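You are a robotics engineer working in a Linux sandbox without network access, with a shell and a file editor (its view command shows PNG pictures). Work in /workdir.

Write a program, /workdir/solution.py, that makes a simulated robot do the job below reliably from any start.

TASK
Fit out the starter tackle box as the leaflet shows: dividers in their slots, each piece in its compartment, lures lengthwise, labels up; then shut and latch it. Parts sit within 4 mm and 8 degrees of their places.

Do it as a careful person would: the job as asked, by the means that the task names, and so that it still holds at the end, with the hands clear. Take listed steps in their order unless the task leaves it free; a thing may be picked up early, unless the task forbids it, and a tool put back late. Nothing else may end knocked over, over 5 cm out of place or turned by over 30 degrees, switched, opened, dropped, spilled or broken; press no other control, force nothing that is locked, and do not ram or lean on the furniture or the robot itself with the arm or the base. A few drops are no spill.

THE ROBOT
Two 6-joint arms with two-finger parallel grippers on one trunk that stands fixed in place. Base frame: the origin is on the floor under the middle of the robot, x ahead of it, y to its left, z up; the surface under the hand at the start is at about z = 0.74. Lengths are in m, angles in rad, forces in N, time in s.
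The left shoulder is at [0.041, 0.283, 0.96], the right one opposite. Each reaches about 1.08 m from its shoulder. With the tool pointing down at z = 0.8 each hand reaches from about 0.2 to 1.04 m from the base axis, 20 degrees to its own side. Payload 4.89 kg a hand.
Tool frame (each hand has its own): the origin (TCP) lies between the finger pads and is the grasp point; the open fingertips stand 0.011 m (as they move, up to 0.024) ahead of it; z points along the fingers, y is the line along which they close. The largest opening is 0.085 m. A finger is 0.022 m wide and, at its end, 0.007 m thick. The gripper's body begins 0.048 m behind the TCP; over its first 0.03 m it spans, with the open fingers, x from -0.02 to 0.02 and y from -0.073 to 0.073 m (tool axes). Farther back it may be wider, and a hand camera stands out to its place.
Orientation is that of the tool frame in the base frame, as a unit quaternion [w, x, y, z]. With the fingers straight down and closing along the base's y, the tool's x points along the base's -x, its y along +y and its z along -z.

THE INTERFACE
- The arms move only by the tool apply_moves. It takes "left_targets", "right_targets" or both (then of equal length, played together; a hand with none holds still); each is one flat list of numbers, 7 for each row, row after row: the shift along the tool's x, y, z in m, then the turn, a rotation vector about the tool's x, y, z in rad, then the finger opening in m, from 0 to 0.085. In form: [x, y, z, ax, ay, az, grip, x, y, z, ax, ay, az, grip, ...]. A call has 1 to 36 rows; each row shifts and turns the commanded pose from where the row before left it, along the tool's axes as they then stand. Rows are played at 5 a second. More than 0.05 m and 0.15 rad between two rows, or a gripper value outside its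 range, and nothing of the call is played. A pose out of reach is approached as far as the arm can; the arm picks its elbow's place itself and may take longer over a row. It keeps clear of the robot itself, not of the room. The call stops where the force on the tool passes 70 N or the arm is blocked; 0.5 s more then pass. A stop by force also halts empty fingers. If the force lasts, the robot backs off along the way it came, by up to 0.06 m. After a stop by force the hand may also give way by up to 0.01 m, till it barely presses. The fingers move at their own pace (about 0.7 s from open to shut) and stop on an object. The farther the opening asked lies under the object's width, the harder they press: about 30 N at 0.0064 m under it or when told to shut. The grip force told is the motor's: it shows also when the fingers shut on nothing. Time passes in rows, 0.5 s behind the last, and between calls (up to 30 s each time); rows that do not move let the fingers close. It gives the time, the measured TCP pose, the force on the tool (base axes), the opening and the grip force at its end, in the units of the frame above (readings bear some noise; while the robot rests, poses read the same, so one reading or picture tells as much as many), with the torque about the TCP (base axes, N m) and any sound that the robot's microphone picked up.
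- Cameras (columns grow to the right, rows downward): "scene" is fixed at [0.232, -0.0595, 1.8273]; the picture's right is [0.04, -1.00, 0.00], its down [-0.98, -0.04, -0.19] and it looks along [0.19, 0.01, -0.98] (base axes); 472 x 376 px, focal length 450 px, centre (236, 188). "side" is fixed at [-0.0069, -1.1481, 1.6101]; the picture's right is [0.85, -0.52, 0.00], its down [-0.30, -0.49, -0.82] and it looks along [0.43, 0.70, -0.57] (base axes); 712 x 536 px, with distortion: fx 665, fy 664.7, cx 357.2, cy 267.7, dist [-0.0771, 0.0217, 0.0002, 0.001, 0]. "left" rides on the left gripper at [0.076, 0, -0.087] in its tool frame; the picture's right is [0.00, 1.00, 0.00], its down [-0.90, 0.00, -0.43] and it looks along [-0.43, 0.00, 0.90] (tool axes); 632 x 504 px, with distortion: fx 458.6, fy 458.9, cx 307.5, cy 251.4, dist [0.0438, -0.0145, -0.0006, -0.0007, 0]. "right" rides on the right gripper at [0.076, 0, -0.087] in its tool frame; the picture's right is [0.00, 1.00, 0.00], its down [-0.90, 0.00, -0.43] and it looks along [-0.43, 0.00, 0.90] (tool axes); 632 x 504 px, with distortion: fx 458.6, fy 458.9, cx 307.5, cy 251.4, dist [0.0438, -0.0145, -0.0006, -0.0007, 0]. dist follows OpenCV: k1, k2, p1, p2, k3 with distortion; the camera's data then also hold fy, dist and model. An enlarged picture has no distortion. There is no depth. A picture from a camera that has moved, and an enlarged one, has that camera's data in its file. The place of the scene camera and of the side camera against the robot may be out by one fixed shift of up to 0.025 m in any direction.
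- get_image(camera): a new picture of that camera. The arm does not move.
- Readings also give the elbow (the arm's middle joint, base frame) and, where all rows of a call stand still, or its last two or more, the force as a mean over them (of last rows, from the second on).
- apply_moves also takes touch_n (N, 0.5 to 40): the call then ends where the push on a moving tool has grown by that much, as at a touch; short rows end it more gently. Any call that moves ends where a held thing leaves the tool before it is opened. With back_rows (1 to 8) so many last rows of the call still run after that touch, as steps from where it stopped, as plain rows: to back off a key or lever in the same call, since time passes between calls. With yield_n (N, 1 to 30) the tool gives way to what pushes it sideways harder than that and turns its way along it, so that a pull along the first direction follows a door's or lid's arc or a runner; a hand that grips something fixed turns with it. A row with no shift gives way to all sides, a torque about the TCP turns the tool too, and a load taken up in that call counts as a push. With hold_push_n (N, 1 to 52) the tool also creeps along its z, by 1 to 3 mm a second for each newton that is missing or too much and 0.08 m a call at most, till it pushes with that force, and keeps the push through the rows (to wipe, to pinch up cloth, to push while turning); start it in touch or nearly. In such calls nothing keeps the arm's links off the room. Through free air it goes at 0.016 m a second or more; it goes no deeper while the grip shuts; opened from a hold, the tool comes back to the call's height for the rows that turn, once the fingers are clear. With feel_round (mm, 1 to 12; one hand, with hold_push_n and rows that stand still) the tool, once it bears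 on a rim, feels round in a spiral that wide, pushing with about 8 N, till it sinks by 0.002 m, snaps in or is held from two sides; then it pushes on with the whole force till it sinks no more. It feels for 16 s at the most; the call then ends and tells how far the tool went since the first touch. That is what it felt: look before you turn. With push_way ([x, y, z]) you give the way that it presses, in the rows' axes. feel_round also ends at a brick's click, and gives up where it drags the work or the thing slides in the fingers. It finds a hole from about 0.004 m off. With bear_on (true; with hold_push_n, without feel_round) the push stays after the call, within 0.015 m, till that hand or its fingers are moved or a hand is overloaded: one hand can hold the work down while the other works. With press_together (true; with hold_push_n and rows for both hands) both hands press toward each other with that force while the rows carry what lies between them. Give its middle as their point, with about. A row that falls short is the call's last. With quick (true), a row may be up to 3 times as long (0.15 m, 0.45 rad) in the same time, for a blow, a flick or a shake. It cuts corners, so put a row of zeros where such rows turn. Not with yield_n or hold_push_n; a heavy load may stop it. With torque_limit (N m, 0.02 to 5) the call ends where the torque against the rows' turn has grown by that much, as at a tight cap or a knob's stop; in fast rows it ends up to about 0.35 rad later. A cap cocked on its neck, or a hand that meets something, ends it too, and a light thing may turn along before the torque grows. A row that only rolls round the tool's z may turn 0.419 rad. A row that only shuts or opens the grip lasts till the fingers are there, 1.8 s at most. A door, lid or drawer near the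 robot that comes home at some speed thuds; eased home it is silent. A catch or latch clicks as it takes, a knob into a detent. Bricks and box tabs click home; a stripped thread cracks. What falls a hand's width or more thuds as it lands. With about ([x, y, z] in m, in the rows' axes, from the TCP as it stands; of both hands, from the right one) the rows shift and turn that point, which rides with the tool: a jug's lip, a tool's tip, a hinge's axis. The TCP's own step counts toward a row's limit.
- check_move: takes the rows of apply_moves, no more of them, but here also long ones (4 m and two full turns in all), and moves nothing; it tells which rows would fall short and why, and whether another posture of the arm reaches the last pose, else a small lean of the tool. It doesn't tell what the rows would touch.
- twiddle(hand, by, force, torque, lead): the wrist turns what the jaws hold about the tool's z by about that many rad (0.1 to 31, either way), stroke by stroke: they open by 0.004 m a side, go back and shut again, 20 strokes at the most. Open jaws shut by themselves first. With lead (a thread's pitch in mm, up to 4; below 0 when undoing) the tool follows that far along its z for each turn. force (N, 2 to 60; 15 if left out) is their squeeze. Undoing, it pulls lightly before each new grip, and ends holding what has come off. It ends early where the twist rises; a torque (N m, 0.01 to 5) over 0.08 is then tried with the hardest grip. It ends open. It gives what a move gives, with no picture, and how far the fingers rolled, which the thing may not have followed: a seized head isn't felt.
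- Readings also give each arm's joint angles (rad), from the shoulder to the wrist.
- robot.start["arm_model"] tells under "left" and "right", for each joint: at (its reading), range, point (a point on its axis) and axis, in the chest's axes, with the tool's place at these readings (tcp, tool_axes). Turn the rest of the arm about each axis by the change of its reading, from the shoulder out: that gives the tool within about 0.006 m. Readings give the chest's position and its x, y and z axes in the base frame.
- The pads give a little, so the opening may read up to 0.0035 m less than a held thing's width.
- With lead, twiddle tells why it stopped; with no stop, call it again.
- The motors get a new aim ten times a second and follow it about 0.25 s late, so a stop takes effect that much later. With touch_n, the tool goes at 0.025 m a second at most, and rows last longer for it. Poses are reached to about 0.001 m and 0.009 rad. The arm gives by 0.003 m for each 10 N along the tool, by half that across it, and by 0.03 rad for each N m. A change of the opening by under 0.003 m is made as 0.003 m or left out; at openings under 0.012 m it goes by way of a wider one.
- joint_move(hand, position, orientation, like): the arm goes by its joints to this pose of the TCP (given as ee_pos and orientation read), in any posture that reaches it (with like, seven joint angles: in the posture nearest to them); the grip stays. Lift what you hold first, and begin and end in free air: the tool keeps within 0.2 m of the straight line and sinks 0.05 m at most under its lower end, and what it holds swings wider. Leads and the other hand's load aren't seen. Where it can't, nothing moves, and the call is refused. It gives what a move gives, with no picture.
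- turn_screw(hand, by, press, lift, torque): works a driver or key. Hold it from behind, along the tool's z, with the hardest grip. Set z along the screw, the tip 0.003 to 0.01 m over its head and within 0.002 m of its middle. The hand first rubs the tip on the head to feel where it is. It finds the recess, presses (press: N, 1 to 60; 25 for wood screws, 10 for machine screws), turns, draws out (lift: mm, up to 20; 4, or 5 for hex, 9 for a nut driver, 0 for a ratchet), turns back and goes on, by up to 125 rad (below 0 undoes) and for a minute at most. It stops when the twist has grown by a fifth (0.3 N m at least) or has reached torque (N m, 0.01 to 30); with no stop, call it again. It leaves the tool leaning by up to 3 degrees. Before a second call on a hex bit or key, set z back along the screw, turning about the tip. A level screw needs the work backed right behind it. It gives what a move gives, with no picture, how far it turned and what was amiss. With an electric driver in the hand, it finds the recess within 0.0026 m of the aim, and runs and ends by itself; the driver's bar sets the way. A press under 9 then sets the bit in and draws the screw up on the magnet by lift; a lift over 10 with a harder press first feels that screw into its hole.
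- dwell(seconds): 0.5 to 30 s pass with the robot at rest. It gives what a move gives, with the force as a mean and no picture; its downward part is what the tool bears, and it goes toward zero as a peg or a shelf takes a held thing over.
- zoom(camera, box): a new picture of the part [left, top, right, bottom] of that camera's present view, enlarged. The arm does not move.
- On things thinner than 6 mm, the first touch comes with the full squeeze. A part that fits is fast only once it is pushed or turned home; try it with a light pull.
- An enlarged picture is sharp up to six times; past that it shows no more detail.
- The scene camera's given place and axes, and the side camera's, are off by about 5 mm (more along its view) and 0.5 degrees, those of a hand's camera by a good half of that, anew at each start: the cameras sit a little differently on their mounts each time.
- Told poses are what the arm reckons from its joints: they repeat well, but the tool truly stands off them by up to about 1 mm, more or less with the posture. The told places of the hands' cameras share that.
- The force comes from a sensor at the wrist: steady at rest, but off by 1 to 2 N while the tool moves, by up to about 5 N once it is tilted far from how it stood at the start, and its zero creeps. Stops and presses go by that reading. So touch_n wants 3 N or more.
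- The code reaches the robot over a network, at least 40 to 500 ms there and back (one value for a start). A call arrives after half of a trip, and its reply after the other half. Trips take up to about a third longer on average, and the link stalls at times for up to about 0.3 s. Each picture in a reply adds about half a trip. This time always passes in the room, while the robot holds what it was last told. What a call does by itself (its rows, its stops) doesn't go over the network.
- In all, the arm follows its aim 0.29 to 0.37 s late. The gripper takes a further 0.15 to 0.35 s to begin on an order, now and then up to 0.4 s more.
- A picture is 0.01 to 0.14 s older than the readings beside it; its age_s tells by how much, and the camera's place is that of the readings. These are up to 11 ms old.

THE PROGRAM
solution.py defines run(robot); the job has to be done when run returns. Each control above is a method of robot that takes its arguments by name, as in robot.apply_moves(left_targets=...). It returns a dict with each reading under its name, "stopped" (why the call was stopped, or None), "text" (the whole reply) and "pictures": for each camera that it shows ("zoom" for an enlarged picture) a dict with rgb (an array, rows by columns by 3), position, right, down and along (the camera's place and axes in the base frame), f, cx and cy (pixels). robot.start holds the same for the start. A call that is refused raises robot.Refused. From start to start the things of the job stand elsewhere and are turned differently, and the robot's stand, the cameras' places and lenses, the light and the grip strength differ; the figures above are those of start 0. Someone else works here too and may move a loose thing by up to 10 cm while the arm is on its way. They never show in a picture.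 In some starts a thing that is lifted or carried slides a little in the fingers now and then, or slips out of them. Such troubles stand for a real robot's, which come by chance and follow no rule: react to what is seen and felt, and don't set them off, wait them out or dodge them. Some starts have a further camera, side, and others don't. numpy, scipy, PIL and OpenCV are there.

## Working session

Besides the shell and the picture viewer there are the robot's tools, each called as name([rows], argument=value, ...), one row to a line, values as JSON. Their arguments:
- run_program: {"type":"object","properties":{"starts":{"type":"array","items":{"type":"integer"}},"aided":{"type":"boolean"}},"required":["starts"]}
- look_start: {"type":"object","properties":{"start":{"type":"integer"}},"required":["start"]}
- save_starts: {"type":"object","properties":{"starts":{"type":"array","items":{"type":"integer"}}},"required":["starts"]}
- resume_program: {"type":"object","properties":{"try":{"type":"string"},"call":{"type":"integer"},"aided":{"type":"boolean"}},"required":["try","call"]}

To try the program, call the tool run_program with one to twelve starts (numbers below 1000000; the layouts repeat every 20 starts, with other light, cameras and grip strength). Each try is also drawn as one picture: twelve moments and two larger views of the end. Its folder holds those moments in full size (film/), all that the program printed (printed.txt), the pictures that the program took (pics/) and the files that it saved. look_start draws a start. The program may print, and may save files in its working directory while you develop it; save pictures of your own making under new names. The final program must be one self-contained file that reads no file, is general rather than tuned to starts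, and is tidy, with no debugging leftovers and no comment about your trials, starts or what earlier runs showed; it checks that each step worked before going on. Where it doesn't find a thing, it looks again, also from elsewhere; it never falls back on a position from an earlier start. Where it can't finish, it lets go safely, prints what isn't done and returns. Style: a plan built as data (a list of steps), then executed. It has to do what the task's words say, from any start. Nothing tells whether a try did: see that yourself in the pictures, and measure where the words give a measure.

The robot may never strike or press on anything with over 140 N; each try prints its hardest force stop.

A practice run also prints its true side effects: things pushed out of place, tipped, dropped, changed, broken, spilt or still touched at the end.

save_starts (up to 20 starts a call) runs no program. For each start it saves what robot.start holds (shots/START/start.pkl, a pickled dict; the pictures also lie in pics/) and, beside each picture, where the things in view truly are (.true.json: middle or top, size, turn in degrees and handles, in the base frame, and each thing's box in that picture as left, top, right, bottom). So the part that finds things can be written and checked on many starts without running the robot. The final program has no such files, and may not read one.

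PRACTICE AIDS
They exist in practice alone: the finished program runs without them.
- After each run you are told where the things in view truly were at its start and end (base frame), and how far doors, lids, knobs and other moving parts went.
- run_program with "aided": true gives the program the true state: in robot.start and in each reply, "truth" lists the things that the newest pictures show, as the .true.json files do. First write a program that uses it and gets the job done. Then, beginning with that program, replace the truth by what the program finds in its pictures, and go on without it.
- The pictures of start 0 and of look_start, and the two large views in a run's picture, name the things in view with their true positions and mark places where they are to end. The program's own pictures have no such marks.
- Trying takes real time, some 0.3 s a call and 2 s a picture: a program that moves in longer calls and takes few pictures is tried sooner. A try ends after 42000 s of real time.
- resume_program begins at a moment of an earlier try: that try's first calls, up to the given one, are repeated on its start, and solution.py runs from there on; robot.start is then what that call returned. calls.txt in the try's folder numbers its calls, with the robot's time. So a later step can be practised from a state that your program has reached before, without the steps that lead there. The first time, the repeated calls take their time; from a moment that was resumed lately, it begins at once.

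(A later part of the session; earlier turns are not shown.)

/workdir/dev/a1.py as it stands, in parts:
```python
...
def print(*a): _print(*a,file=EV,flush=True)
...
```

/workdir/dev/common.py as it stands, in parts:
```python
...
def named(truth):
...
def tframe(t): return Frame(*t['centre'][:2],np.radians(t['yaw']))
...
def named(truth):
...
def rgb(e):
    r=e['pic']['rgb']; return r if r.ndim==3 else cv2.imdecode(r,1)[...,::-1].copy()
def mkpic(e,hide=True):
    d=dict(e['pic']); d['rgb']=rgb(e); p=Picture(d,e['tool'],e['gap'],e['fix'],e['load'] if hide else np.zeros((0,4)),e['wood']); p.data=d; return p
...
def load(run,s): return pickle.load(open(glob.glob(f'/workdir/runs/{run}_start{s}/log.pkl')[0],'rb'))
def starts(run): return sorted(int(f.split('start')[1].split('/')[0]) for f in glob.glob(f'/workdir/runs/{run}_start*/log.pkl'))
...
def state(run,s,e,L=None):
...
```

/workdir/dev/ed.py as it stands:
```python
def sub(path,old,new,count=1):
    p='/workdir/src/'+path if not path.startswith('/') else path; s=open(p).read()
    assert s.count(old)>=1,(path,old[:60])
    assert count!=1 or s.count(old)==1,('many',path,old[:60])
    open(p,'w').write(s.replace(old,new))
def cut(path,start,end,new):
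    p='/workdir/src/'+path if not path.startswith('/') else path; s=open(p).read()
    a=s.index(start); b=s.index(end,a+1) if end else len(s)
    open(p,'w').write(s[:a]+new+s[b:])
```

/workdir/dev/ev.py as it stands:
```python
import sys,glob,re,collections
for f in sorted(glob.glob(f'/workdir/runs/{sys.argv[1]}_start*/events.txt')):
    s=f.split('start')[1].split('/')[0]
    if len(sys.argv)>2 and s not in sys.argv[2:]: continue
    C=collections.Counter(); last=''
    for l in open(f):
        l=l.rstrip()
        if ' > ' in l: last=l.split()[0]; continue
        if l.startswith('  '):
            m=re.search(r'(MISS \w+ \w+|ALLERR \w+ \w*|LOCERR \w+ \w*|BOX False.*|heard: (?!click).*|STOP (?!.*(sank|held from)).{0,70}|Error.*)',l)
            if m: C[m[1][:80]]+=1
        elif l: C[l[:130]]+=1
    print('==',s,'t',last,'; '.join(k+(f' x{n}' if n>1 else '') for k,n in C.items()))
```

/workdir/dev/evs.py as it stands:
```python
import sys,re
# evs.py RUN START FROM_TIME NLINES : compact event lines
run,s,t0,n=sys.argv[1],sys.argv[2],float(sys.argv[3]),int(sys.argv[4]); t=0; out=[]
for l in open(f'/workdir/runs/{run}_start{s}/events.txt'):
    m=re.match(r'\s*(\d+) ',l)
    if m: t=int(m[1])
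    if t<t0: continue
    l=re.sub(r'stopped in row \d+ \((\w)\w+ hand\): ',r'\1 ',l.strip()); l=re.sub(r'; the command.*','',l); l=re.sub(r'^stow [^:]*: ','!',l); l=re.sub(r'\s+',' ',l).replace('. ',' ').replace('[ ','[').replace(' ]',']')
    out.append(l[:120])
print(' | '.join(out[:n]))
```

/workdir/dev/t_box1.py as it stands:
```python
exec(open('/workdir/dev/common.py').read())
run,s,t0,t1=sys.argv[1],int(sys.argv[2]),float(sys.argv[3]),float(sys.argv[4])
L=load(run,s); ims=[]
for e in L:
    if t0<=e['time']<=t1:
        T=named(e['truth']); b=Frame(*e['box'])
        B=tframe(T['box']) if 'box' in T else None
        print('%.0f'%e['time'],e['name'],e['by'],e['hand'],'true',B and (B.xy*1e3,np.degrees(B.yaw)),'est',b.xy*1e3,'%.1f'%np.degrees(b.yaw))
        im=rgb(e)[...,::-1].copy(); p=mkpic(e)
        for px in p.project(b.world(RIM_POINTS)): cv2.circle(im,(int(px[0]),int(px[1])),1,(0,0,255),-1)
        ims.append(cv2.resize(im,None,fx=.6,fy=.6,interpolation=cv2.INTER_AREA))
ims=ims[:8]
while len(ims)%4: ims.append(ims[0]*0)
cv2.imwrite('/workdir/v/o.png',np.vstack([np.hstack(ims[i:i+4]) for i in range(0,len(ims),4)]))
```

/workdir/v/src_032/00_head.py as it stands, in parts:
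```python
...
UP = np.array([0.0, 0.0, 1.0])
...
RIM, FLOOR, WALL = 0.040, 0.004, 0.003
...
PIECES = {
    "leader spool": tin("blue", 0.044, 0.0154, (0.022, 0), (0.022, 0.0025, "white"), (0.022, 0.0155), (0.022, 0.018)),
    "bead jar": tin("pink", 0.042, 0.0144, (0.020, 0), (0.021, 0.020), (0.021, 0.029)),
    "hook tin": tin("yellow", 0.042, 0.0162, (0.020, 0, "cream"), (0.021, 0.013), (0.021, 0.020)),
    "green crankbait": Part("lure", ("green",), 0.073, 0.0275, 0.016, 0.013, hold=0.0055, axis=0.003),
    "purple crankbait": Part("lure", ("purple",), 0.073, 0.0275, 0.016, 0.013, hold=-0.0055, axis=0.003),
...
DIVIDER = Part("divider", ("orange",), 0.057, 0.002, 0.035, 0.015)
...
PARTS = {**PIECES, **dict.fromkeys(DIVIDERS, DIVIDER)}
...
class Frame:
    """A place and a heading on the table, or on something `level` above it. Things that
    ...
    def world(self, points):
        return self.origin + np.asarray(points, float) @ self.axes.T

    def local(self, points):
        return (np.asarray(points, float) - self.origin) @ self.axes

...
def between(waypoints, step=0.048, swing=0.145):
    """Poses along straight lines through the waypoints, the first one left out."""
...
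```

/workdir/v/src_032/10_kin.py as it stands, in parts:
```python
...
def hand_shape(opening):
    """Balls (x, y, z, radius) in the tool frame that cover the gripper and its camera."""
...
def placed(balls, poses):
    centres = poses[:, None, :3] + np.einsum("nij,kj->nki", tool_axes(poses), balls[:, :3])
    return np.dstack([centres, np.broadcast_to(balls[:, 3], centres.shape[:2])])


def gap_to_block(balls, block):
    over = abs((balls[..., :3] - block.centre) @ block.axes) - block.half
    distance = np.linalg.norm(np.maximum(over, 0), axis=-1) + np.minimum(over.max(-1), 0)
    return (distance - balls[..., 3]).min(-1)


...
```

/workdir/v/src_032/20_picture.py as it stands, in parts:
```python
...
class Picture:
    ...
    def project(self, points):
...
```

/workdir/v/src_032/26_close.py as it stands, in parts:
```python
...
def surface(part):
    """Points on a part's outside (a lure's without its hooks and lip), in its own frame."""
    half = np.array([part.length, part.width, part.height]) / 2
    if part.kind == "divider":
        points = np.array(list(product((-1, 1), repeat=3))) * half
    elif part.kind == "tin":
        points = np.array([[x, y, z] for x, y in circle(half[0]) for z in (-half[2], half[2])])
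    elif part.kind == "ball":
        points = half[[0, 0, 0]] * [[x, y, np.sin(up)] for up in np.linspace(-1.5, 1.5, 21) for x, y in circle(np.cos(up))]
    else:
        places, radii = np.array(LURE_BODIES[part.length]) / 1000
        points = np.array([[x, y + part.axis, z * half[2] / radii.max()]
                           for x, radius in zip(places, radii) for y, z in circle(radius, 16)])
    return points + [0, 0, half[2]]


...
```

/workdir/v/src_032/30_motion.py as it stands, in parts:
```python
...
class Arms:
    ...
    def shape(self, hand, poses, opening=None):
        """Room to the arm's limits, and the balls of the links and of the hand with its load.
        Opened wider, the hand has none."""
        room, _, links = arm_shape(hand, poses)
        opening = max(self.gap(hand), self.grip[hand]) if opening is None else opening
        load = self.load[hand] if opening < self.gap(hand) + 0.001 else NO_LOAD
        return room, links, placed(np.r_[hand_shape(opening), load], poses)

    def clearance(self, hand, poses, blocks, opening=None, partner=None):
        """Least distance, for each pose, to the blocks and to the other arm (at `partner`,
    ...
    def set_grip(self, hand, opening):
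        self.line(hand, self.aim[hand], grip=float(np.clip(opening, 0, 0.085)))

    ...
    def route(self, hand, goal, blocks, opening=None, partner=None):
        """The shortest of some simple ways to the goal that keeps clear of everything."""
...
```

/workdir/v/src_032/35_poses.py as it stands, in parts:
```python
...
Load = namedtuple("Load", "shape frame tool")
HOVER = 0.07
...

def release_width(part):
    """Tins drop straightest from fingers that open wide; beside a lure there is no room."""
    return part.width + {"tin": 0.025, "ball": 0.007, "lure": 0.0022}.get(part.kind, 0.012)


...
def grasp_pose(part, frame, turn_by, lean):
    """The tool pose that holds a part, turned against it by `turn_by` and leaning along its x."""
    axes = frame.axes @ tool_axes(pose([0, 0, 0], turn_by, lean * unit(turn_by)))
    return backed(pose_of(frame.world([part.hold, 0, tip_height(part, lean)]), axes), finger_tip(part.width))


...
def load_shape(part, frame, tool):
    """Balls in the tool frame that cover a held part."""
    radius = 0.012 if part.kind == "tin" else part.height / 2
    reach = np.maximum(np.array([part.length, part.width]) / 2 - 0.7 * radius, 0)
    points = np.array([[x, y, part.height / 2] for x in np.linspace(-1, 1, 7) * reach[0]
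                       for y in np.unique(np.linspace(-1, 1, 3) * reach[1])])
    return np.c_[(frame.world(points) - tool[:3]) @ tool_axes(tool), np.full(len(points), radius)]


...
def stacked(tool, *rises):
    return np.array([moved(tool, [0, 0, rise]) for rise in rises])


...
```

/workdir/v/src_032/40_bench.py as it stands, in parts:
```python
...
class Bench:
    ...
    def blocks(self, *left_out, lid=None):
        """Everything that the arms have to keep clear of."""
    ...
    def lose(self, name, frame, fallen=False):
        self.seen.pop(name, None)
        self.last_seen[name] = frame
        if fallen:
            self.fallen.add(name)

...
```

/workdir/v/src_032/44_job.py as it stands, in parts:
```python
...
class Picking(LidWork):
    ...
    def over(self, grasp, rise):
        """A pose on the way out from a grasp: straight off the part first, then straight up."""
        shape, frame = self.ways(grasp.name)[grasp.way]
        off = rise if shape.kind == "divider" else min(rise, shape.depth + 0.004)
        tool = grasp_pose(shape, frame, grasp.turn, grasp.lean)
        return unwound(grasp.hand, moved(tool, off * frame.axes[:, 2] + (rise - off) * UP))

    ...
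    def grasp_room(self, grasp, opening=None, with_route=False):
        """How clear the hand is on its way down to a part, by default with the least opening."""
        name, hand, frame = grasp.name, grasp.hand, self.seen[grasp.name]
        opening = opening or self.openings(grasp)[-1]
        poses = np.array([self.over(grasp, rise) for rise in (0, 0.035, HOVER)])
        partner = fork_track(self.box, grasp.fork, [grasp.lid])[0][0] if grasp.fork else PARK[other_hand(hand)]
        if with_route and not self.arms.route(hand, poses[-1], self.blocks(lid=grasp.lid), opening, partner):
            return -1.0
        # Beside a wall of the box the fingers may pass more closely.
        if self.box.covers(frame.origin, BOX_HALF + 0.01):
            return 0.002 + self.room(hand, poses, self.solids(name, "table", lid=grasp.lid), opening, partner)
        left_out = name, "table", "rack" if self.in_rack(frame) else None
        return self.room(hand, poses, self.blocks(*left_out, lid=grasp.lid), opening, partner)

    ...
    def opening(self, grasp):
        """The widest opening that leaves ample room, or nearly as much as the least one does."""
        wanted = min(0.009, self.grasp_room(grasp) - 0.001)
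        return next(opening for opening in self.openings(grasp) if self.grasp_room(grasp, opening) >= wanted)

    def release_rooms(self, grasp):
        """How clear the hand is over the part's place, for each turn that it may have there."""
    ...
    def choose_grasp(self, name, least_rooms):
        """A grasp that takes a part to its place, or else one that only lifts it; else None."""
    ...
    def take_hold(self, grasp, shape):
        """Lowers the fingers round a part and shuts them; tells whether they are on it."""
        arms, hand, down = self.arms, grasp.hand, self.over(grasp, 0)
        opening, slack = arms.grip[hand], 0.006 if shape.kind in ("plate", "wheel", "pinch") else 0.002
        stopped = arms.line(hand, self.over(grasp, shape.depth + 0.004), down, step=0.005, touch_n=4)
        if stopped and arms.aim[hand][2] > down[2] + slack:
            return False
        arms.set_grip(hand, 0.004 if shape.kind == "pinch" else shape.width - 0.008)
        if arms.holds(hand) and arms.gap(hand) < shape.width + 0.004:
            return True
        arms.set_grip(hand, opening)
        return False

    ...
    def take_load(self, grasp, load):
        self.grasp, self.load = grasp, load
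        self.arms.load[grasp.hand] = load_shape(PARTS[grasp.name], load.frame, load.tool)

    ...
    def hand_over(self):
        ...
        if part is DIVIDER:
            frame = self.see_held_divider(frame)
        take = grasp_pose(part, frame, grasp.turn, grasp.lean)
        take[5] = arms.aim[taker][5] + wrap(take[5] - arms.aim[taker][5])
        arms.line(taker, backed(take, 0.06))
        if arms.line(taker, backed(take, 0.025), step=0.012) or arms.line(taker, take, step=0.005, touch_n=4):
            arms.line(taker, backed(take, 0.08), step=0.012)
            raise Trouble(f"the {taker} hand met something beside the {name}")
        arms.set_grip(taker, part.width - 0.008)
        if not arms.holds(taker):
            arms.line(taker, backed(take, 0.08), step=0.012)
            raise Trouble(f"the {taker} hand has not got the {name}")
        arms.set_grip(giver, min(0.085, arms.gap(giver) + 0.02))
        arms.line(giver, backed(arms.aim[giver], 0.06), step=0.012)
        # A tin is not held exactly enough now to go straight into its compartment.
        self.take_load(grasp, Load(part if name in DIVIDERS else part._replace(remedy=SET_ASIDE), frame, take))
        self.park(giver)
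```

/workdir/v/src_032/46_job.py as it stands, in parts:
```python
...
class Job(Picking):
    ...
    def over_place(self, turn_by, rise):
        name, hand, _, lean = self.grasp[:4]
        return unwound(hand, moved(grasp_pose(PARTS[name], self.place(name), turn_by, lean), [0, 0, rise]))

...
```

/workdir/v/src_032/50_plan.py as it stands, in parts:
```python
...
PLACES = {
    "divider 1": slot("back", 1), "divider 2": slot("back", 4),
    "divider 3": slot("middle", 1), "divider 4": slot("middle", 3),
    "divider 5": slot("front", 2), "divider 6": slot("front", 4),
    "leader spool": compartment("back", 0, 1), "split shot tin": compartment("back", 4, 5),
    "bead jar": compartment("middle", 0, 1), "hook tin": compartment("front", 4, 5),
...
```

```bash
cd /workdir; cat > dev/fin.py <<'E'
# final errors from the last logged picture with truth
exec(open('/workdir/dev/common.py').read())
for s in starts(sys.argv[1]):
    L=load(sys.argv[1],s); T={}
    for e in L[-3:]: T.update(named(e['truth']))
    if 'box' not in T: print(s,'no box'); continue
    b=tframe(T['box']); T0=named(L[0]['truth']); E={n:np.hypot(*(b.local(T[n]['centre'])[:2]-PLACES[n][:2]))*1e3 for n in PIECES if n in T}
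    print(s,'box moved %.0f'%(np.linalg.norm(b.xy-tframe(T0['box']).xy)*1e3),len(E),' '.join('%s %.1f'%(n[:6],v) for n,v in sorted(E.items(),key=lambda x:-x[1])[:3]))
E
python dev/fin.py 032; python dev/ev.py 032; python dev/evs.py 032 236 280 30
```

```text
230 box moved 6 9 hook t 2.9 split  2.2 bead j 2.2
231 box moved 4 9 green  2.3 bobber 1.7 bead j 1.6
233 box moved 2 9 bead j 2.9 popper 2.7 purple 1.9
236 box moved 115 9 bead j 526.9 hook t 401.6 popper 397.5
238 box moved 8 9 purple 2.2 bobber 1.9 green  1.9
239 box moved 17 9 purple 3.0 sinker 2.4 leader 1.6
== 230 t 864 LOCERR popper ; stow popper: the popper lies the other way round; BOX False 0.0 check_box; MISS green crankbait x3; stow green crankbait: the green crankbait is no longer where it was; The box is fitted out, shut and latched.
== 231 t 856 STOP stopped in row 3 (left hand): the held thing left the tool; the comman; STOP stopped in row 10 (left hand): the held thing left the tool; the comma; heard: thud; stow hook tin: the left hand did not get there: stopped in row 10 (left hand): the held thing left the tool; the commanded pose is; stow hook tin: the hook tin has slipped out; MISS all hook x3; BOX False 0.0 check_box; STOP stopped in row 3 (right hand): the held thing left the tool; the comma; stow purple crankbait: the purple crankbait has not come along; The box is fitted out, shut and latched.
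== 233 t 677 BOX False 0.0 check_box x2; The box is fitted out, shut and latched.
== 236 t 466 BOX False 0.0 shows_in_slot; BOX False 0.0 check_box x18; BOX False 0.0 look_at_box x72; heard: thud; stow divider 6: the box does not look as it should x18; Not done: stow divider 6, stow leader spool, stow split shot tin, stow bead jar, stow hook tin, stow popper, stow green crankbait,
== 238 t 1618 BOX False 0.0 shows_in_slot x4; BOX False 0.0 check_box x2; STOP stopped in row 11 (right hand): the held thing left the tool; the comm; stow green crankbait: the right hand did not get there: stopped in row 11 (right hand): the held thing left the tool; the commande; stow green crankbait: the green crankbait has slipped out x2; ALLERR green crankbait x3; LOCERR green crankbait x16; STOP stopped in row 3 (right hand): the held thing left the tool; the comma x3; stow green crankbait: the green crankbait has not come along x4; STOP stopped in row 1 (right hand): the held thing left the tool; the comma x6; stow green crankbait: the fingers missed the green crankbait x7; MISS green crankbait x4; stow green crankbait: the green crankbait had to be drawn clear x3; STOP stopped in row 2 (right hand): the held thing left the tool; the comma x2; STOP stopped in row 4 (right hand): the held thing left the tool; the comma; stow bobber: the bobber has not come along; STOP stopped in row 5 (right hand): the held thing left the tool; the comma; The box is fitted out, shut and latched.
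== 239 t 1174 STOP stopped in row 4 (left hand): the held thing left the tool; the comman; stow divider 5: the divider 5 has not come along; BOX False 0.0 check_box x2; MISS green crankbait x3; stow green crankbait: the green crankbait is no longer where it was; latch: the latch has not taken; The box is fitted out, shut and latched.
280 touch 0.1 | slot error 1.4 | 289 > stow divider 6 | 289 pick left divider 0 lean 0.35 room 7.6 | 307 BOX False 0.0 check_box | 309 BOX False 0.0 look_at_box | 311 BOX False 0.0 look_at_box | 314 heard: thud | 316 BOX False 0.0 look_at_box | 318 BOX False 0.0 look_at_box | !the box does not look as it should | 321 BOX False 0.0 check_box | 323 BOX False 0.0 look_at_box | 326 BOX False 0.0 look_at_box | 330 BOX False 0.0 look_at_box | 332 BOX False 0.0 look_at_box | !the box does not look as it should | 336 BOX False 0.0 check_box | 337 BOX False 0.0 look_at_box | 340 BOX False 0.0 look_at_box | 344 BOX False 0.0 look_at_box | 347 BOX False 0.0 look_at_box | !the box does not look as it should | 350 BOX False 0.0 check_box | 352 BOX False 0.0 look_at_box | 354 BOX False 0.0 look_at_box | 358 BOX False 0.0 look_at_box | 361 BOX False 0.0 look_at_box | !the box does not look as it should | 364 BOX False 0.0 check_box
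```

```bash
cd /workdir; python dev/t_box1.py 032 236 285 322 | sed 's/np.float64//; s/array//' | cut -c1-120
```

```text
289 shows_in_slot <genexpr> right true (([556., -77.]), (35.0)) est [556.36 -76.74] 35.4
297 aim_at close_in left true (([556., -77.]), (35.0)) est [556.91 -75.9 ] 35.3
307 check_box bring_over_place left true (([ 515., -125.]), (34.0)) est [556.91 -75.9 ] 35.3
309 look_at_box check_box left true (([ 461., -123.]), (35.0)) est [556.91 -75.9 ] 35.3
311 look_at_box check_box left true (([ 453., -126.]), (36.0)) est [556.91 -75.9 ] 35.3
314 seek_box look_at_box left true (([ 453., -126.]), (36.0)) est [556.91 -75.9 ] 35.3
316 look_at_box check_box left true (([ 453., -126.]), (36.0)) est [556.91 -75.9 ] 35.3
318 look_at_box check_box left true (([ 453., -126.]), (36.0)) est [556.91 -75.9 ] 35.3
321 check_box bring_over_place left true (([ 453., -126.]), (36.0)) est [556.91 -75.9 ] 35.3
```

View /workdir/v/o.png

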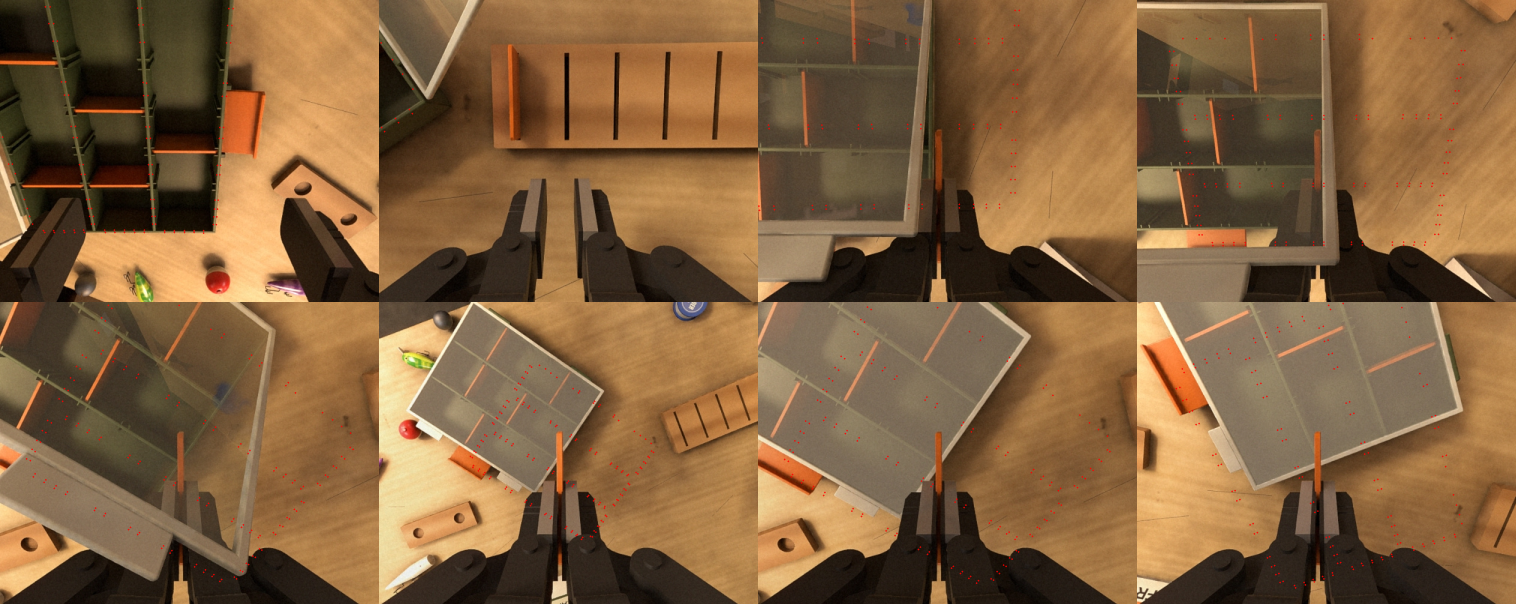

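```bash
cd /workdir; cat src/10_kin.py; grep -n " 29[5-9]\.\| 30[0-9]\." runs/032_start236/calls.txt | cut -d: -f2 | tr '\n' ';'
```

```text
# ---------------------------------------------------------------- reach and clearance

Block = namedtuple("Block", "name centre axes half")

BASE = np.array([0.06, -0.42, 0.96])
UPPER_ARM, FOREARM, WRIST_SIDE, WRIST_AHEAD, TOOL_LENGTH = 0.425, 0.392, 0.134, 0.100, 0.242
CAMERA_AT = np.array([0.076, 0.0, -0.087])
CAMERA_PITCH = np.arctan2(0.43, 0.90)
ROLL_LIMIT = 2.95


def mirror(hand):
    return np.array([1.0, 1.0 if hand == "right" else -1.0, 1.0])


def arm_shape(hand, poses):
    """For tool poses: the room left to the arm's limits (rad), the wrist's roll,
    and balls (x, y, z, radius) that cover the links."""
    flip = mirror(hand)
    axes = tool_axes(poses) * flip[:, None]
    x, z = axes[..., 0], axes[..., 2]
    wrist = poses[:, :3] * flip - TOOL_LENGTH * z - BASE
    span = np.maximum(np.hypot(wrist[:, 0], wrist[:, 1]), WRIST_SIDE)
    pan = np.arctan2(wrist[:, 1], wrist[:, 0]) - np.arcsin(WRIST_SIDE / span)
    out = np.c_[unit(pan), np.zeros(len(pan))]
    side = np.cross([0, 0, 1], out)
    ahead = np.cross(z, side)
    square = np.linalg.norm(ahead, axis=1)
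    ahead /= square[:, None] + 1e-9
    knuckle = wrist - WRIST_AHEAD * ahead
    far, high = (knuckle * out).sum(1), knuckle[:, 2]
    bend = np.arccos(np.clip((far ** 2 + high ** 2 - UPPER_ARM ** 2 - FOREARM ** 2)
                             / (2 * UPPER_ARM * FOREARM), -1, 1))
    lift = np.arctan2(far, high) - np.arctan2(FOREARM * np.sin(bend),
                                              UPPER_ARM + FOREARM * np.cos(bend))
    elbow = UPPER_ARM * (np.sin(lift)[:, None] * out + np.cos(lift)[:, None] * [0, 0, 1])
    roll = np.arctan2((np.cross(-ahead, x) * z).sum(1), (-ahead * x).sum(1))
    room = np.min([bend - 0.30, 2.75 - bend, ROLL_LIMIT - abs(roll), square - 0.35,
                   (span - 0.22) * 5], axis=0)
    links = [(0.138 * side, elbow + 0.138 * side, 0.070, 7),
             (elbow, knuckle - 0.127 * side, 0.058, 9),
             (knuckle - 0.127 * side, knuckle + 0.010 * side, 0.053, 4),
             (knuckle - 0.010 * ahead, wrist, 0.053, 4)]
    balls = [np.c_[(BASE + a + (b - a) * t) * flip, np.full(len(a), radius)]
             for a, b, radius, count in links for t in np.linspace(0, 1, count)]
    return room, roll, np.stack(balls, 1)


def hand_shape(opening):
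    """Balls (x, y, z, radius) in the tool frame that cover the gripper and its camera."""
    half, tip = opening / 2, finger_tip(opening)
    balls = [(0, 0, -0.085, 0.038), (0.079, 0, -0.097, 0.030), (0.052, 0, -0.115, 0.022),
             (-0.044, 0, -0.096, 0.030)]
    balls += [(0, 0, z, 0.043) for z in (-0.125, -0.160, -0.195)]
    balls += [(0, 0, z, 0.052) for z in (-0.230, -0.265)]
    for s in (-1, 1):
        knuckle = np.array([0, s * (half + 0.019), tip - 0.052, 0.013])
        crank = np.array([0, s * 0.056, -0.064 - 0.28 * opening, 0.016])
        balls += [knuckle + (crank - knuckle) * t for t in (0, 0.35, 0.7, 1)]
        balls += [(x, s * (half + 0.004), tip - z, 0.0045)
                  for x in (-0.007, 0.007) for z in (0.0045, 0.013, 0.021, 0.031)]
        balls += [(0, s * (half + 0.007), tip - z, 0.007) for z in (0.011, 0.021, 0.031)]
    return np.array(balls)


def placed(balls, poses):
    centres = poses[:, None, :3] + np.einsum("nij,kj->nki", tool_axes(poses), balls[:, :3])
    return np.dstack([centres, np.broadcast_to(balls[:, 3], centres.shape[:2])])


def gap_to_block(balls, block):
    over = abs((balls[..., :3] - block.centre) @ block.axes) - block.half
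    distance = np.linalg.norm(np.maximum(over, 0), axis=-1) + np.minimum(over.max(-1), 0)
    return (distance - balls[..., 3]).min(-1)


def gap_to_blocks(points, blocks):
    balls = np.concatenate([points, np.zeros_like(points[..., :1])], -1)
    return np.min([gap_to_block(balls, block) for block in blocks], axis=0)


def gap_between(balls, others):
    distance = np.linalg.norm(balls[..., None, :3] - others[..., None, :, :3], axis=-1)
    return (distance - balls[..., None, 3] - others[..., None, :, 3]).min((-1, -2))


def unwound(hand, tool):
    """The same pose with its yaw counted so that the wrist need not pass its stop."""
    flip = mirror(hand)[1]
    roll = arm_shape(hand, tool[None])[1][0]
    heading = flip * (np.arctan2(flip * tool[1] - BASE[1], tool[0] - BASE[0]) - 0.25 - roll)
    return np.r_[tool[:5], heading + wrap(tool[5] - heading)]


def looking_at(point, distance, yaw, pitch=0.0):
    """The pose that aims the hand's camera at a point, `pitch` off the vertical."""
    tool = pose([0, 0, 0], yaw, (CAMERA_PITCH - pitch) * unit(yaw))
    axes = tool_axes(tool)
    along = axes @ [-np.sin(CAMERA_PITCH), 0, np.cos(CAMERA_PITCH)]
    return moved(tool, np.asarray(point) - distance * along - axes @ CAMERA_AT)


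def upright_block(name, frame, low, high):
    low, high = np.array(low), np.array(high)
    return Block(name, frame.world((low + high) / 2), frame.axes, (high - low) / 2)


def lid_point(angle, u, along, above=0.0):
    """Box coordinates of a point `along` from the hinge and `above` the lid's middle plane."""
    c, s = np.cos(angle), np.sin(angle)
    return np.array([u, HINGE[0] - along * c + above * s, HINGE[1] + along * s + above * c])


def box_blocks(box, lid_angle):
    return [upright_block("box", box, [*-BOX_HALF - 0.002, 0], [*BOX_HALF + 0.002, RIM]),
            upright_block("latch", box, [-0.030, -0.129, 0], [0.030, -0.09, 0.032]),
            Block("lid", box.world(lid_point(lid_angle, 0, TAB_LENGTH / 2 + 0.008)),
                  box.axes @ turn([-lid_angle, 0, 0]), np.array([0.113, TAB_LENGTH / 2 - 0.008, 0.004]))]


def wall_blocks(box):
    """The box's walls and ribs one by one, for fingers that reach inside."""
    half_u, half_v = BOX_HALF - WALL / 2
    lines = (-half_v, -0.0305, 0.0305, half_v)
    walls = [([0, v], [half_u, WALL / 2]) for v in lines] + [([u, 0], [WALL / 2, half_v]) for u in (-half_u, half_u)]
    walls += [([u, v], [0.003, 0.0045]) for u, v in product(SLOTS.values(), lines)]
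    return [Block("wall", box.world([*middle, RIM / 2]), box.axes, np.array([*half, RIM / 2])) for middle, half in walls]


def leaflet_blocks(leaflet):
    """The sloping sheet, and the stand behind it in steps."""
    half, slope = LEAFLET_WIDTH / 2, turn([0, LEAFLET_LEAN, 0])
    sheet = Block("leaflet", leaflet.world(slope @ [0.004, 0, LEAFLET_HEIGHT / 2]), leaflet.axes @ slope,
                  np.array([0.006, half, LEAFLET_HEIGHT / 2]))
    return [sheet] + [upright_block("leaflet", leaflet, [z * np.tan(LEAFLET_LEAN), -half, 0], [0.17, half, z])
                      for z in (0.04, 0.10, 0.18, 0.26)]


def room_blocks(near_edge):
    room, far_edge = Frame(0, 0, 0), near_edge + TABLE_DEPTH
    return [upright_block("table", room, [near_edge, -2, -0.5], [2, 2, 0]),
            upright_block("shelf", room, [far_edge, -2, -0.5], [3, 2, 2])]


157 296.7 s apply_moves;158 296.7 s get_image;159 298.6 s apply_moves;160 300.2 s apply_moves;161 301.3 s apply_moves;162 302.8 s apply_moves;163 304.3 s apply_moves;164 307.3 s apply_moves;165 307.3 s get_image;166 309.1 s apply_moves;167 309.2 s get_image;
```

```bash
cd /workdir; cat > dev/t_route3.py <<'E'
exec(open('/workdir/dev/common.py').read())
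L=load('032',236); e=[e for e in L if e['name']=='aim_at' and 295<e['time']<300][0]; n=L[[x is e for x in L].index(True)+1]
job=state('032',236,e,L); name='divider 6'; g=job.choose_grasp(name,(0.004,)); print(g); job.box=Frame(*e['box'])
hand=g.hand; A=job.arms; A.aim[hand]=job.over(g,HOVER); A.grip[hand]=0.
A.gap=lambda h: .002 if h==hand else .085
fr=job.seen[name]; job.lose(name,fr); job.take_load(g,Load(DIVIDER,fr,grasp_pose(DIVIDER,fr,g.turn,g.lean)))
print('next tool',n['tool'],'start',A.aim[hand],'lookout',e['tool'])
rooms=job.release_rooms(g); print(rooms); lid=[b for b in job.blocks() if b.name=='lid']
for t in rooms:
    goal=job.over_place(t,RIM+.006-FLOOR+.052); way=A.route(hand,goal,job.blocks())
    if way is None: continue
    print(np.array(way)); tr=between(way,.01,.04); r,links,tool=A.shape(hand,tr); balls=np.concatenate([links,tool],1)
    print((A.clearance(hand,tr,lid)*1e3).round().astype(int))
    k=A.clearance(hand,tr,lid).argmin(); gaps=[gap_to_block(balls[k,i:i+1],lid[0]) for i in range(balls.shape[1])]; i=int(np.argmin(gaps))-links.shape[1]; print(k,i,np.r_[hand_shape(.002),A.load[hand]][i])
E
python dev/t_route3.py
```

```text
Grasp(name='divider 6', hand='left', turn=0, lean=0.35, way=0, fork=None, lid=np.float64(2.3736477827122884))
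next tool [ 0.64 -0.1   0.88  0.28  0.2  -0.95] start [ 0.59  0.11  0.86 -0.02  0.35  0.05] lookout [ 0.64  0.15  0.84 -0.02  0.35  0.05]
{0: 0.02, 3.141592653589793: 0.02}
[[ 0.59  0.11  0.86 -0.02  0.35  0.05]
 [ 0.59  0.11  0.88 -0.02  0.35  0.05]
 [ 0.63 -0.09  0.88 -0.29 -0.2   2.19]
 [ 0.63 -0.09  0.88 -0.29 -0.2   2.19]]
[-11  -8  -4  -2   0   3   5   8  11  13  16  19  22  24  27  30  33  35  38  41  44  47  49  51  53  55  57  59  62  64  66  68  70  72  74  77  79  81  84  86  89  91
  94  97  99 102 105 108 111 114 116 118 117 115 114 112 111 110 108]
0 39 [0.01 0.   0.03 0.02]
[[ 0.59  0.11  0.86 -0.02  0.35  0.05]
 [ 0.64 -0.1   0.88  0.29  0.2  -0.95]]
[-14 -11  -6  -1   5  10  16  21  26  32  37  43  48  54  60  66  73  79  86  92  99 106 105 102  98  95  91]
0 39 [0.01 0.   0.03 0.02]
```

```bash
cd /workdir; cat > /tmp/e.py <<'E'
exec(open('/workdir/dev/ed.py').read())
cut('35_poses.py','''    radius = 0.012 if part.kind == "tin"''','''    return np.c_[(frame.world(points) - tool''','''    half = np.array([part.length, part.width, part.height]) / 2
    radius = {"tin": 0.012, "divider": 0.0065}.get(part.kind, half[2])
    reach = np.maximum(half - 0.7 * radius, 0) * [1, 1, part.kind == "divider"]
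    points = half * UP + list(product(*(np.unique(np.linspace(-1, 1, count) * size)
                                        for count, size in zip((7, 3, 4), reach))))
''')
sub('44_job.py','''        # Beside a wall of the box the fingers may pass more closely.
''','''        rising = placed(load_shape(PARTS[name], frame, poses[0]), stacked(poses[0], *np.linspace(0.01, HOVER, 5)))
        overhead = [block for block in self.blocks(lid=grasp.lid) if block.name in ("lid", "leaflet")]
        if min(gap_to_block(rising, block).min() for block in overhead) < 0.002:
            return -1.0
        # Beside a wall of the box the fingers may pass more closely.
''')
sub('44_job.py','''"""How clear the hand is on its way down to a part, by default with the least opening."""''','''"""How clear the hand is on its way down to a part, by default with the least opening.
        There is no room at all if the part would be lifted against something."""''')
E
python /tmp/e.py; sed -i 's/^hand=g.hand.*//; /^A.gap/,$d' dev/t_route3.py; python dev/t_route3.py; python dev/evs.py 032 238 640 75 | cut -c1-4200
```

```text
Grasp(name='divider 6', hand='left', turn=0, lean=0, way=0, fork=Fork(hand='right', side=-1, flip=0, low=-0.78, high=0.3), lid=np.float64(1.0471975511965976))
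658 all green crankbait [-0.9 2.7 -2] tilt 0 true 133 box [163.4 34 8] lure | 658 pick right lure 0 lean 0 room 19.3 | 676 LOCERR green crankbait [-0.7 2.7] 1 | 678 LOCERR green crankbait [-0.8 2.5] 1 | 683 STOP r the held thing left the tool | !the fingers missed the green crankbait | 703 all green crankbait [-0.3 2.4 -2] tilt 0 true 133 box [162.3 32 8] lure | 703 pick right lure 0 lean 0 room 19.7 | 722 LOCERR green crankbait [0.3 4.9] 1 | 723 MISS green crankbait 1 | 729 STOP r the held thing left the tool | !the fingers missed the green crankbait | 752 all green crankbait [-1.1 2.1 -2] tilt 0 true 133 box [162.2 27.8 8] lure | 752 drag green crankbait [31.2 21 0] 28 | 773 touch 5.0 | !the green crankbait had to be drawn clear | 802 all green crankbait [-0.3 2.6 -2] tilt 0 true 133 box [161.4 28.4 8] lure | 802 pick right lure 0 lean 0 room 20.0 | 817 LOCERR green crankbait [1.1 2.5] 1 | 819 LOCERR green crankbait [-1 2.4] 1 | 824 STOP r the held thing left the tool | !the green crankbait has not come along | 842 all green crankbait [1.3 3 -2] tilt 0 true 133 box [159.4 27.1 8] lure | 842 pick right lure 0 lean 0 room 20.0 | 858 LOCERR green crankbait [1.5 2.5] 1 | 863 STOP r the held thing left the tool | !the fingers missed the green crankbait | 883 all green crankbait [-0.8 1.5 -2] tilt 0 true 133 box [160.2 24 8] lure | 883 pick right lure 0 lean 0 room 20.0 | 900 LOCERR green crankbait [-0.5 3.9] 1 | 902 MISS green crankbait 1 | 907 STOP r the held thing left the tool | !the green crankbait has not come along | RESULT green crankbait [97.1 24] yaw 165 tilt 133 boxerr [0.2 -1] | 913 > stow purple crankbait | 913 pick right lure 0 lean 0 room 20.0 | 940 BOX True 2.2 examine_upright | RESULT purple crankbait [2.7 -1] yaw 0 tilt 0 boxerr [0.3 -0.7] | 944 > stow bobber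 | 944 pick right ball 0 lean 0 room 20.0 | 959 STOP r the held thing left the tool | !the bobber has not come along | 977 all bobber [-1.1 -0.1 1.1] tilt 0 true 28 box [305.9 88.2 16.1] ball | 977 pick right ball 0 lean 0 room 20.0 | RESULT bobber [1.7 0.6] yaw 17 tilt 28 boxerr [0.4 -0.5] | 1015 > stow sinker | 1015 pick right ball 0 lean 0 room 20.0 | RESULT sinker [1.2 -0.3] yaw -146 tilt 0 boxerr [0.1 -0.2] | 1048 > stow green crankbait | 1064 ALLERR green crankbait [0.7 3.7 -2] tilt 0 true 133 box [158.6 23.3 8] lure | 1064 pick right lure 0 lean 0 room 20.0 | 1082 LOCERR green crankbait [-1 4.4] 1 | 1084 MISS green crankbait 1 | 1089 STOP r the held thing left the tool | !the fingers missed the green crankbait | 1113 all green crankbait [-1.2 2.9 -2] tilt nan true 133 box [160.9 20 8] lure | 1113 drag green crankbait [28.3 0.1 0] -45 | 1136 touch 5.2 | !the green crankbait had to be drawn clear | 1165 ALLERR green crankbait [0.5 4.4 -2] tilt 0 true 133 box [158.9 21.1 8] lure | 1165 pick right lure 0 lean 0 room 20.0 | 1181 LOCERR green crankbait [-2.2 2.7] 1 | 1183 LOCERR green crankbait [-2.5 2.1] 1 | 1188 STOP r the held thing left the tool | !the fingers missed the green crankbait | 1208 all green crankbait [-0.6 1.6 -2] tilt 0 true 133 box [162.1 17.9 8] lure | 1208 pick right lure 0 lean 0 room 20.0 | 1226 LOCERR green crankbait [-2.2 4.4] 1 | 1228 MISS green crankbait 1 | !the fingers missed the green crankbait | 1256 all green crankbait [-2.2 -0.8 -2] tilt 0 true 133 box [165.2 14.3 8] lure | 1256 drag green crankbait [28.2 0.1 0] 34 | 1279 touch 5.4 | !the green crankbait had to be drawn clear | 1307 all green crankbait [-0 0.7 0] tilt 0 true 151 box [164.6 -1 8] lure
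```

```bash
cd /workdir; cat > dev/t_cr.py <<'E'
exec(open('/workdir/dev/common.py').read())
L=load('032',238); ims=[]
for e in L:
    if 640<e['time']<681:
        t=named(e['truth'])['green crankbait']; p=mkpic(e); c=p.project(np.array(t['centre'])); Z=np.linalg.norm(p.position-t['centre'])*13
        M=np.array([[Z,0,-Z*c[0]+250],[0,Z,-Z*c[1]+250]],float); ims.append(cv2.warpAffine(rgb(e)[...,::-1].copy(),M,(500,500),flags=cv2.INTER_CUBIC))
print(t,len(ims)); ims=ims[-6:]; cv2.imwrite('/workdir/v/o.png',np.vstack([np.hstack(ims[:3]),np.hstack(ims[3:6])]))
E
python dev/t_cr.py; grep -n " 67[5-9]\.\| 68[0-9]\." runs/032_start238/calls.txt | cut -d: -f2 | tr '\n' ';'; python dev/evs.py 032 238 1300 24; cat dev/mkres.py | head -20
```

```text
{'name': 'crankbait', 'centre': [0.53, -0.312, 0.75], 'size': [0.073, 0.028, 0.016], 'yaw': 40.0, 'tilt': 133, 'foot_top_z': [0.731, 0.769]} 6
357 676.0 s apply_moves;358 676.1 s get_image;359 677.9 s apply_moves;360 678.0 s get_image;361 679.1 s apply_moves;362 680.9 s apply_moves;363 683.0 s apply_moves;364 684.1 s apply_moves;365 686.1 s apply_moves;366 688.1 s apply_moves;367 688.2 s get_image;1307 all green crankbait [-0 0.7 0] tilt 0 true 151 box [164.6 -1 8] lure | 1307 pick right lure 0 lean 0 room 20.0 | 1332 STOP r the held thing left the tool | !the fingers missed the green crankbait | 1352 all green crankbait [-0.8 -1 0] tilt 0 true 151 box [166.4 -1.1 8] lure | 1352 pick right lure 0 lean 0 room 20.0 | 1372 LOCERR green crankbait [-1.8 -2.5] 1 | 1374 LOCERR green crankbait [-1.7 -2.8] 1 | 1379 STOP r the held thing left the tool | !the green crankbait has not come along | 1402 all green crankbait [-0.3 -1.4 0] tilt 0 true 151 box [167 -1.4 8] lure | 1402 pick right lure 0 lean 0 room 20.0 | 1422 LOCERR green crankbait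 [-1 -2.5] 1 | 1424 LOCERR green crankbait [-1 -2.3] 1 | 1439 STOP r the held thing left the tool | !the green crankbait has slipped out | 1457 all green crankbait [0.2 1.6 0] tilt 0 true 151 box [68.8 0.4 12] lure | 1477 drag green crankbait [-4.6 -0.8 0] -23 | 1486 touch 3.9 | 1498 drag green crankbait [-6.5 4.3 0] -21 | 1507 touch 0.5 | 1514 STOP r the held thing left the tool | 1526 drag green crankbait [-3.2 2.1 0] -6 | 1536 touch 0.4
"""mkres.py RUN START STEP-TEXT [extra.py]: writes solution.py that goes on from the step's beginning; prints the call number"""
exec(open('/workdir/dev/common.py').read())
run,s,text=sys.argv[1:4]; d=glob.glob(f'/workdir/runs/{run}_start{s}')[0]; nth=0
if '#' in text: text,nth=text.split('#'); nth=int(nth)
lines=[l for l in open(d+'/events.txt') if ' > ' in l]; k=[i for i,l in enumerate(lines) if l.strip().endswith('> '+text)][nth]; t0=float(lines[k].split()[0])
calls=[(int(l.split()[0]),float(l.split()[1])) for l in open(d+'/calls.txt') if l[0].isdigit()]
call=[c for c,t in calls if t<=t0+.5][-1]; L=load(run,s); room=pickle.load(open(d+'/room.pkl','rb'))
before=[e for e in L if e['time']<=t0+.5]; e=next((x for x in L if x['time']>t0+.5),L[-1]); T0=named(L[0]['truth'])
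seen={**e['seen']}
rack=e.get('rack') or (*np.mean([T0[n]['centre'][:2] for n in DIVIDERS],0),np.radians(T0['divider 1']['yaw']))
f=lambda a:np.round(a,6).tolist()
st=dict(fix={h:f([x for x in L if x['hand']==h][-1]['fix']) for h in HANDS},wood={h:f([x for x in L if x['hand']==h][-1]['wood']) for h in HANDS},table=[f(x) for x in room['table']],leaflet=f(room['leaflet']),box=f(e['box']),rack=f(rack),lid=float(e['lid']),seen={n:[f(x) for x in v] for n,v in seen.items()},first=text,nth=nth)
open('/workdir/solution.py','w').write(tools.src()+open('/workdir/dev/a2.py').read()+f'\nST={st!r}\n'+'''
_init=Job.__init__
def _resumed(self,robot):
    _init(self,robot); self.fix={h:np.array(v) for h,v in ST['fix'].items()}; self.wood={h:np.array(v) for h,v in ST['wood'].items()}
    self.table=(Frame(*ST['table'][0],0),np.array(ST['table'][1])); self.leaflet=Frame(*ST['leaflet']); self.box=Frame(*ST['box']); self.rack=Frame(*ST['rack']); self.lid=ST['lid']
    self.seen={n:frame_of(np.array(o),np.array(a)) for n,(o,a) in ST['seen'].items()}
Job.__init__=_resumed
_k=[k for k,st in enumerate(PLAN) if ST['first'] in map(describe,st)][min(ST['nth'],1)]
```

View /workdir/v/o.png

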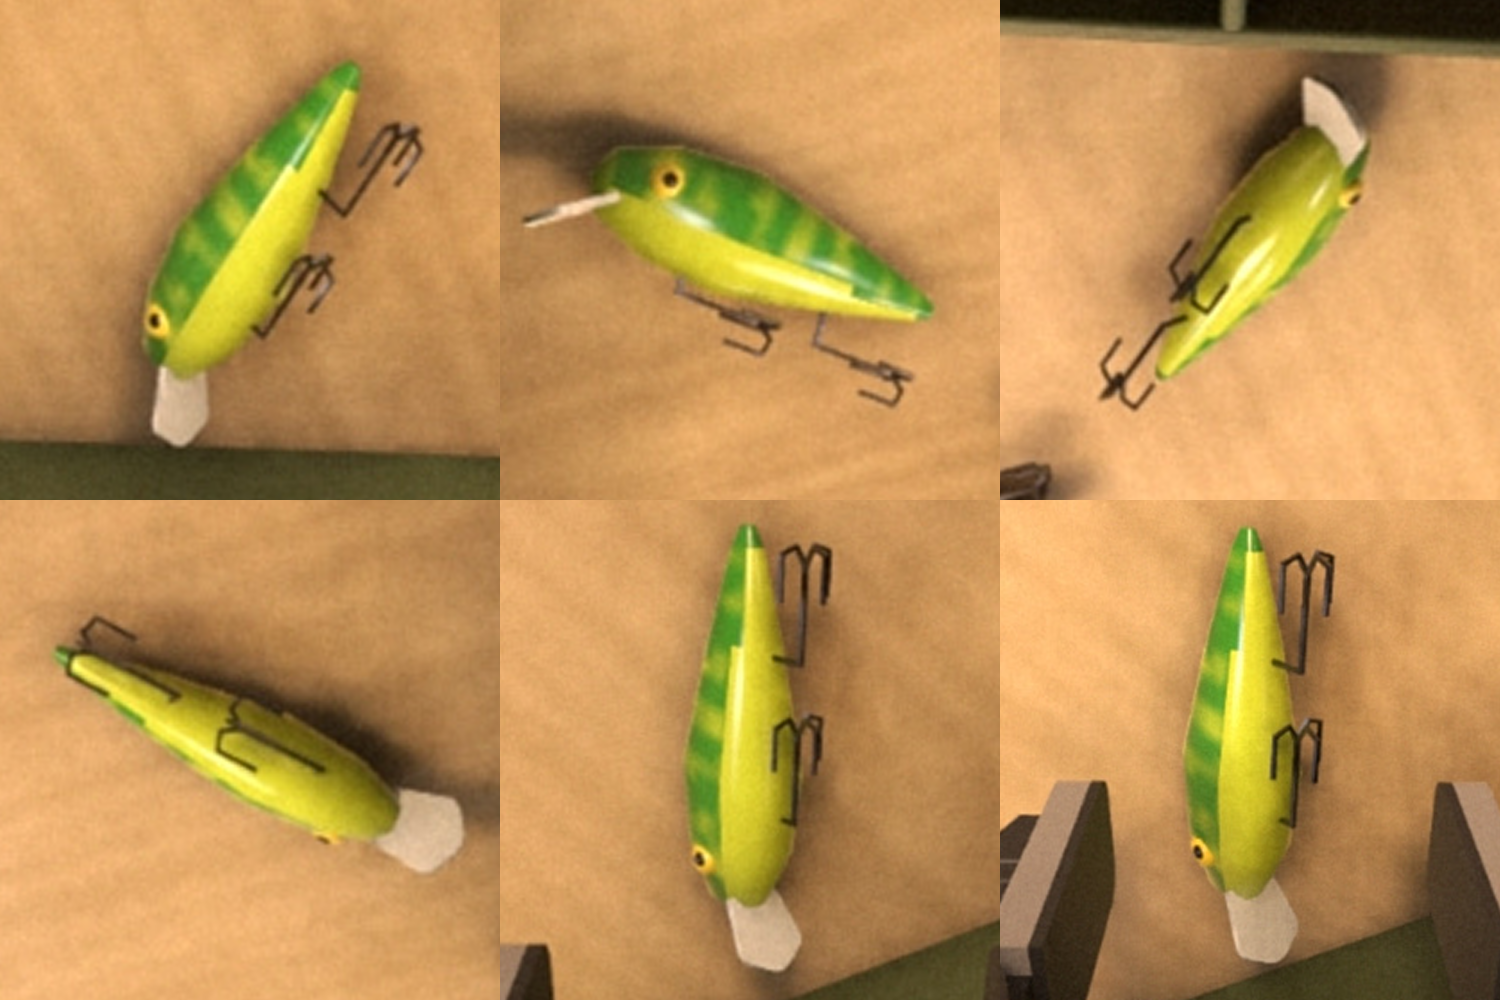

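```bash
cd /workdir; cat > /tmp/e.py <<'E'
exec(open('/workdir/dev/ed.py').read())
sub('44_job.py','arms.set_grip(hand, 0.004 if shape.kind == "pinch" else shape.width - 0.008)','arms.set_grip(hand, shut_width(shape))')
sub('44_job.py','arms.set_grip(taker, part.width - 0.008)','arms.set_grip(taker, shut_width(part))')
sub('35_poses.py','def release_width','''def shut_width(part):
    return 0.004 if part.width > 0.012 else 0.0


def release_width''')
E
python /tmp/e.py; python dev/evs.py 032 239 1150 30; cat > dev/t_lat.py <<'E'
exec(open('/workdir/dev/common.py').read())
L=[e for e in load(sys.argv[1],int(sys.argv[2])) if e['part']=='latch']; ims=[]
for e in L:
    B=tframe(named(e['truth'])['box']); print(e['time'],e['hand'],B.xy*1e3,np.degrees(B.yaw),Frame(*e['box']).xy*1e3); ims.append(cv2.resize(rgb(e)[...,::-1],None,fx=.7,fy=.7,interpolation=cv2.INTER_AREA))
cv2.imwrite('/workdir/v/o.png',np.hstack(ims[:4]))
E
python dev/t_lat.py 032 239; awk '$2>1172 && $2<1232 {printf "%s %s; ",$1,$2}' runs/032_start239/calls.txt
```

```text
1174 > latch | 1214 heard: click | latch: the latch has not taken | 1260 heard: click | 1272 BOX True 3.0 look_at_box | The box is fitted out, shut and latched.
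1176.4 right [ 675. -115.] -20.0 [ 674.47 -116.51]
1227.9 right [ 674. -117.] -19.0 [ 673.96 -116.76]
1230.1 right [ 674. -117.] -19.0 [ 673.44 -118.05]
1272.5 right [ 674. -116.] -19.0 [ 673.41 -117.92]
547 1174.2; 548 1174.5; 549 1176.4; 550 1176.7; 551 1180.2; 552 1184.8; 553 1188.8; 554 1192.5; 555 1196.6; 556 1198.9; 557 1202.8; 558 1204.2; 559 1206.1; 560 1207.5; 561 1208.8; 562 1210.1; 563 1211.5; 564 1212.8; 565 1214.1; 566 1217.5; 567 1218.9; 568 1220.5; 569 1224.3; 570 1227.9; 571 1228.2; 572 1230.1; 573 1230.4; 
```

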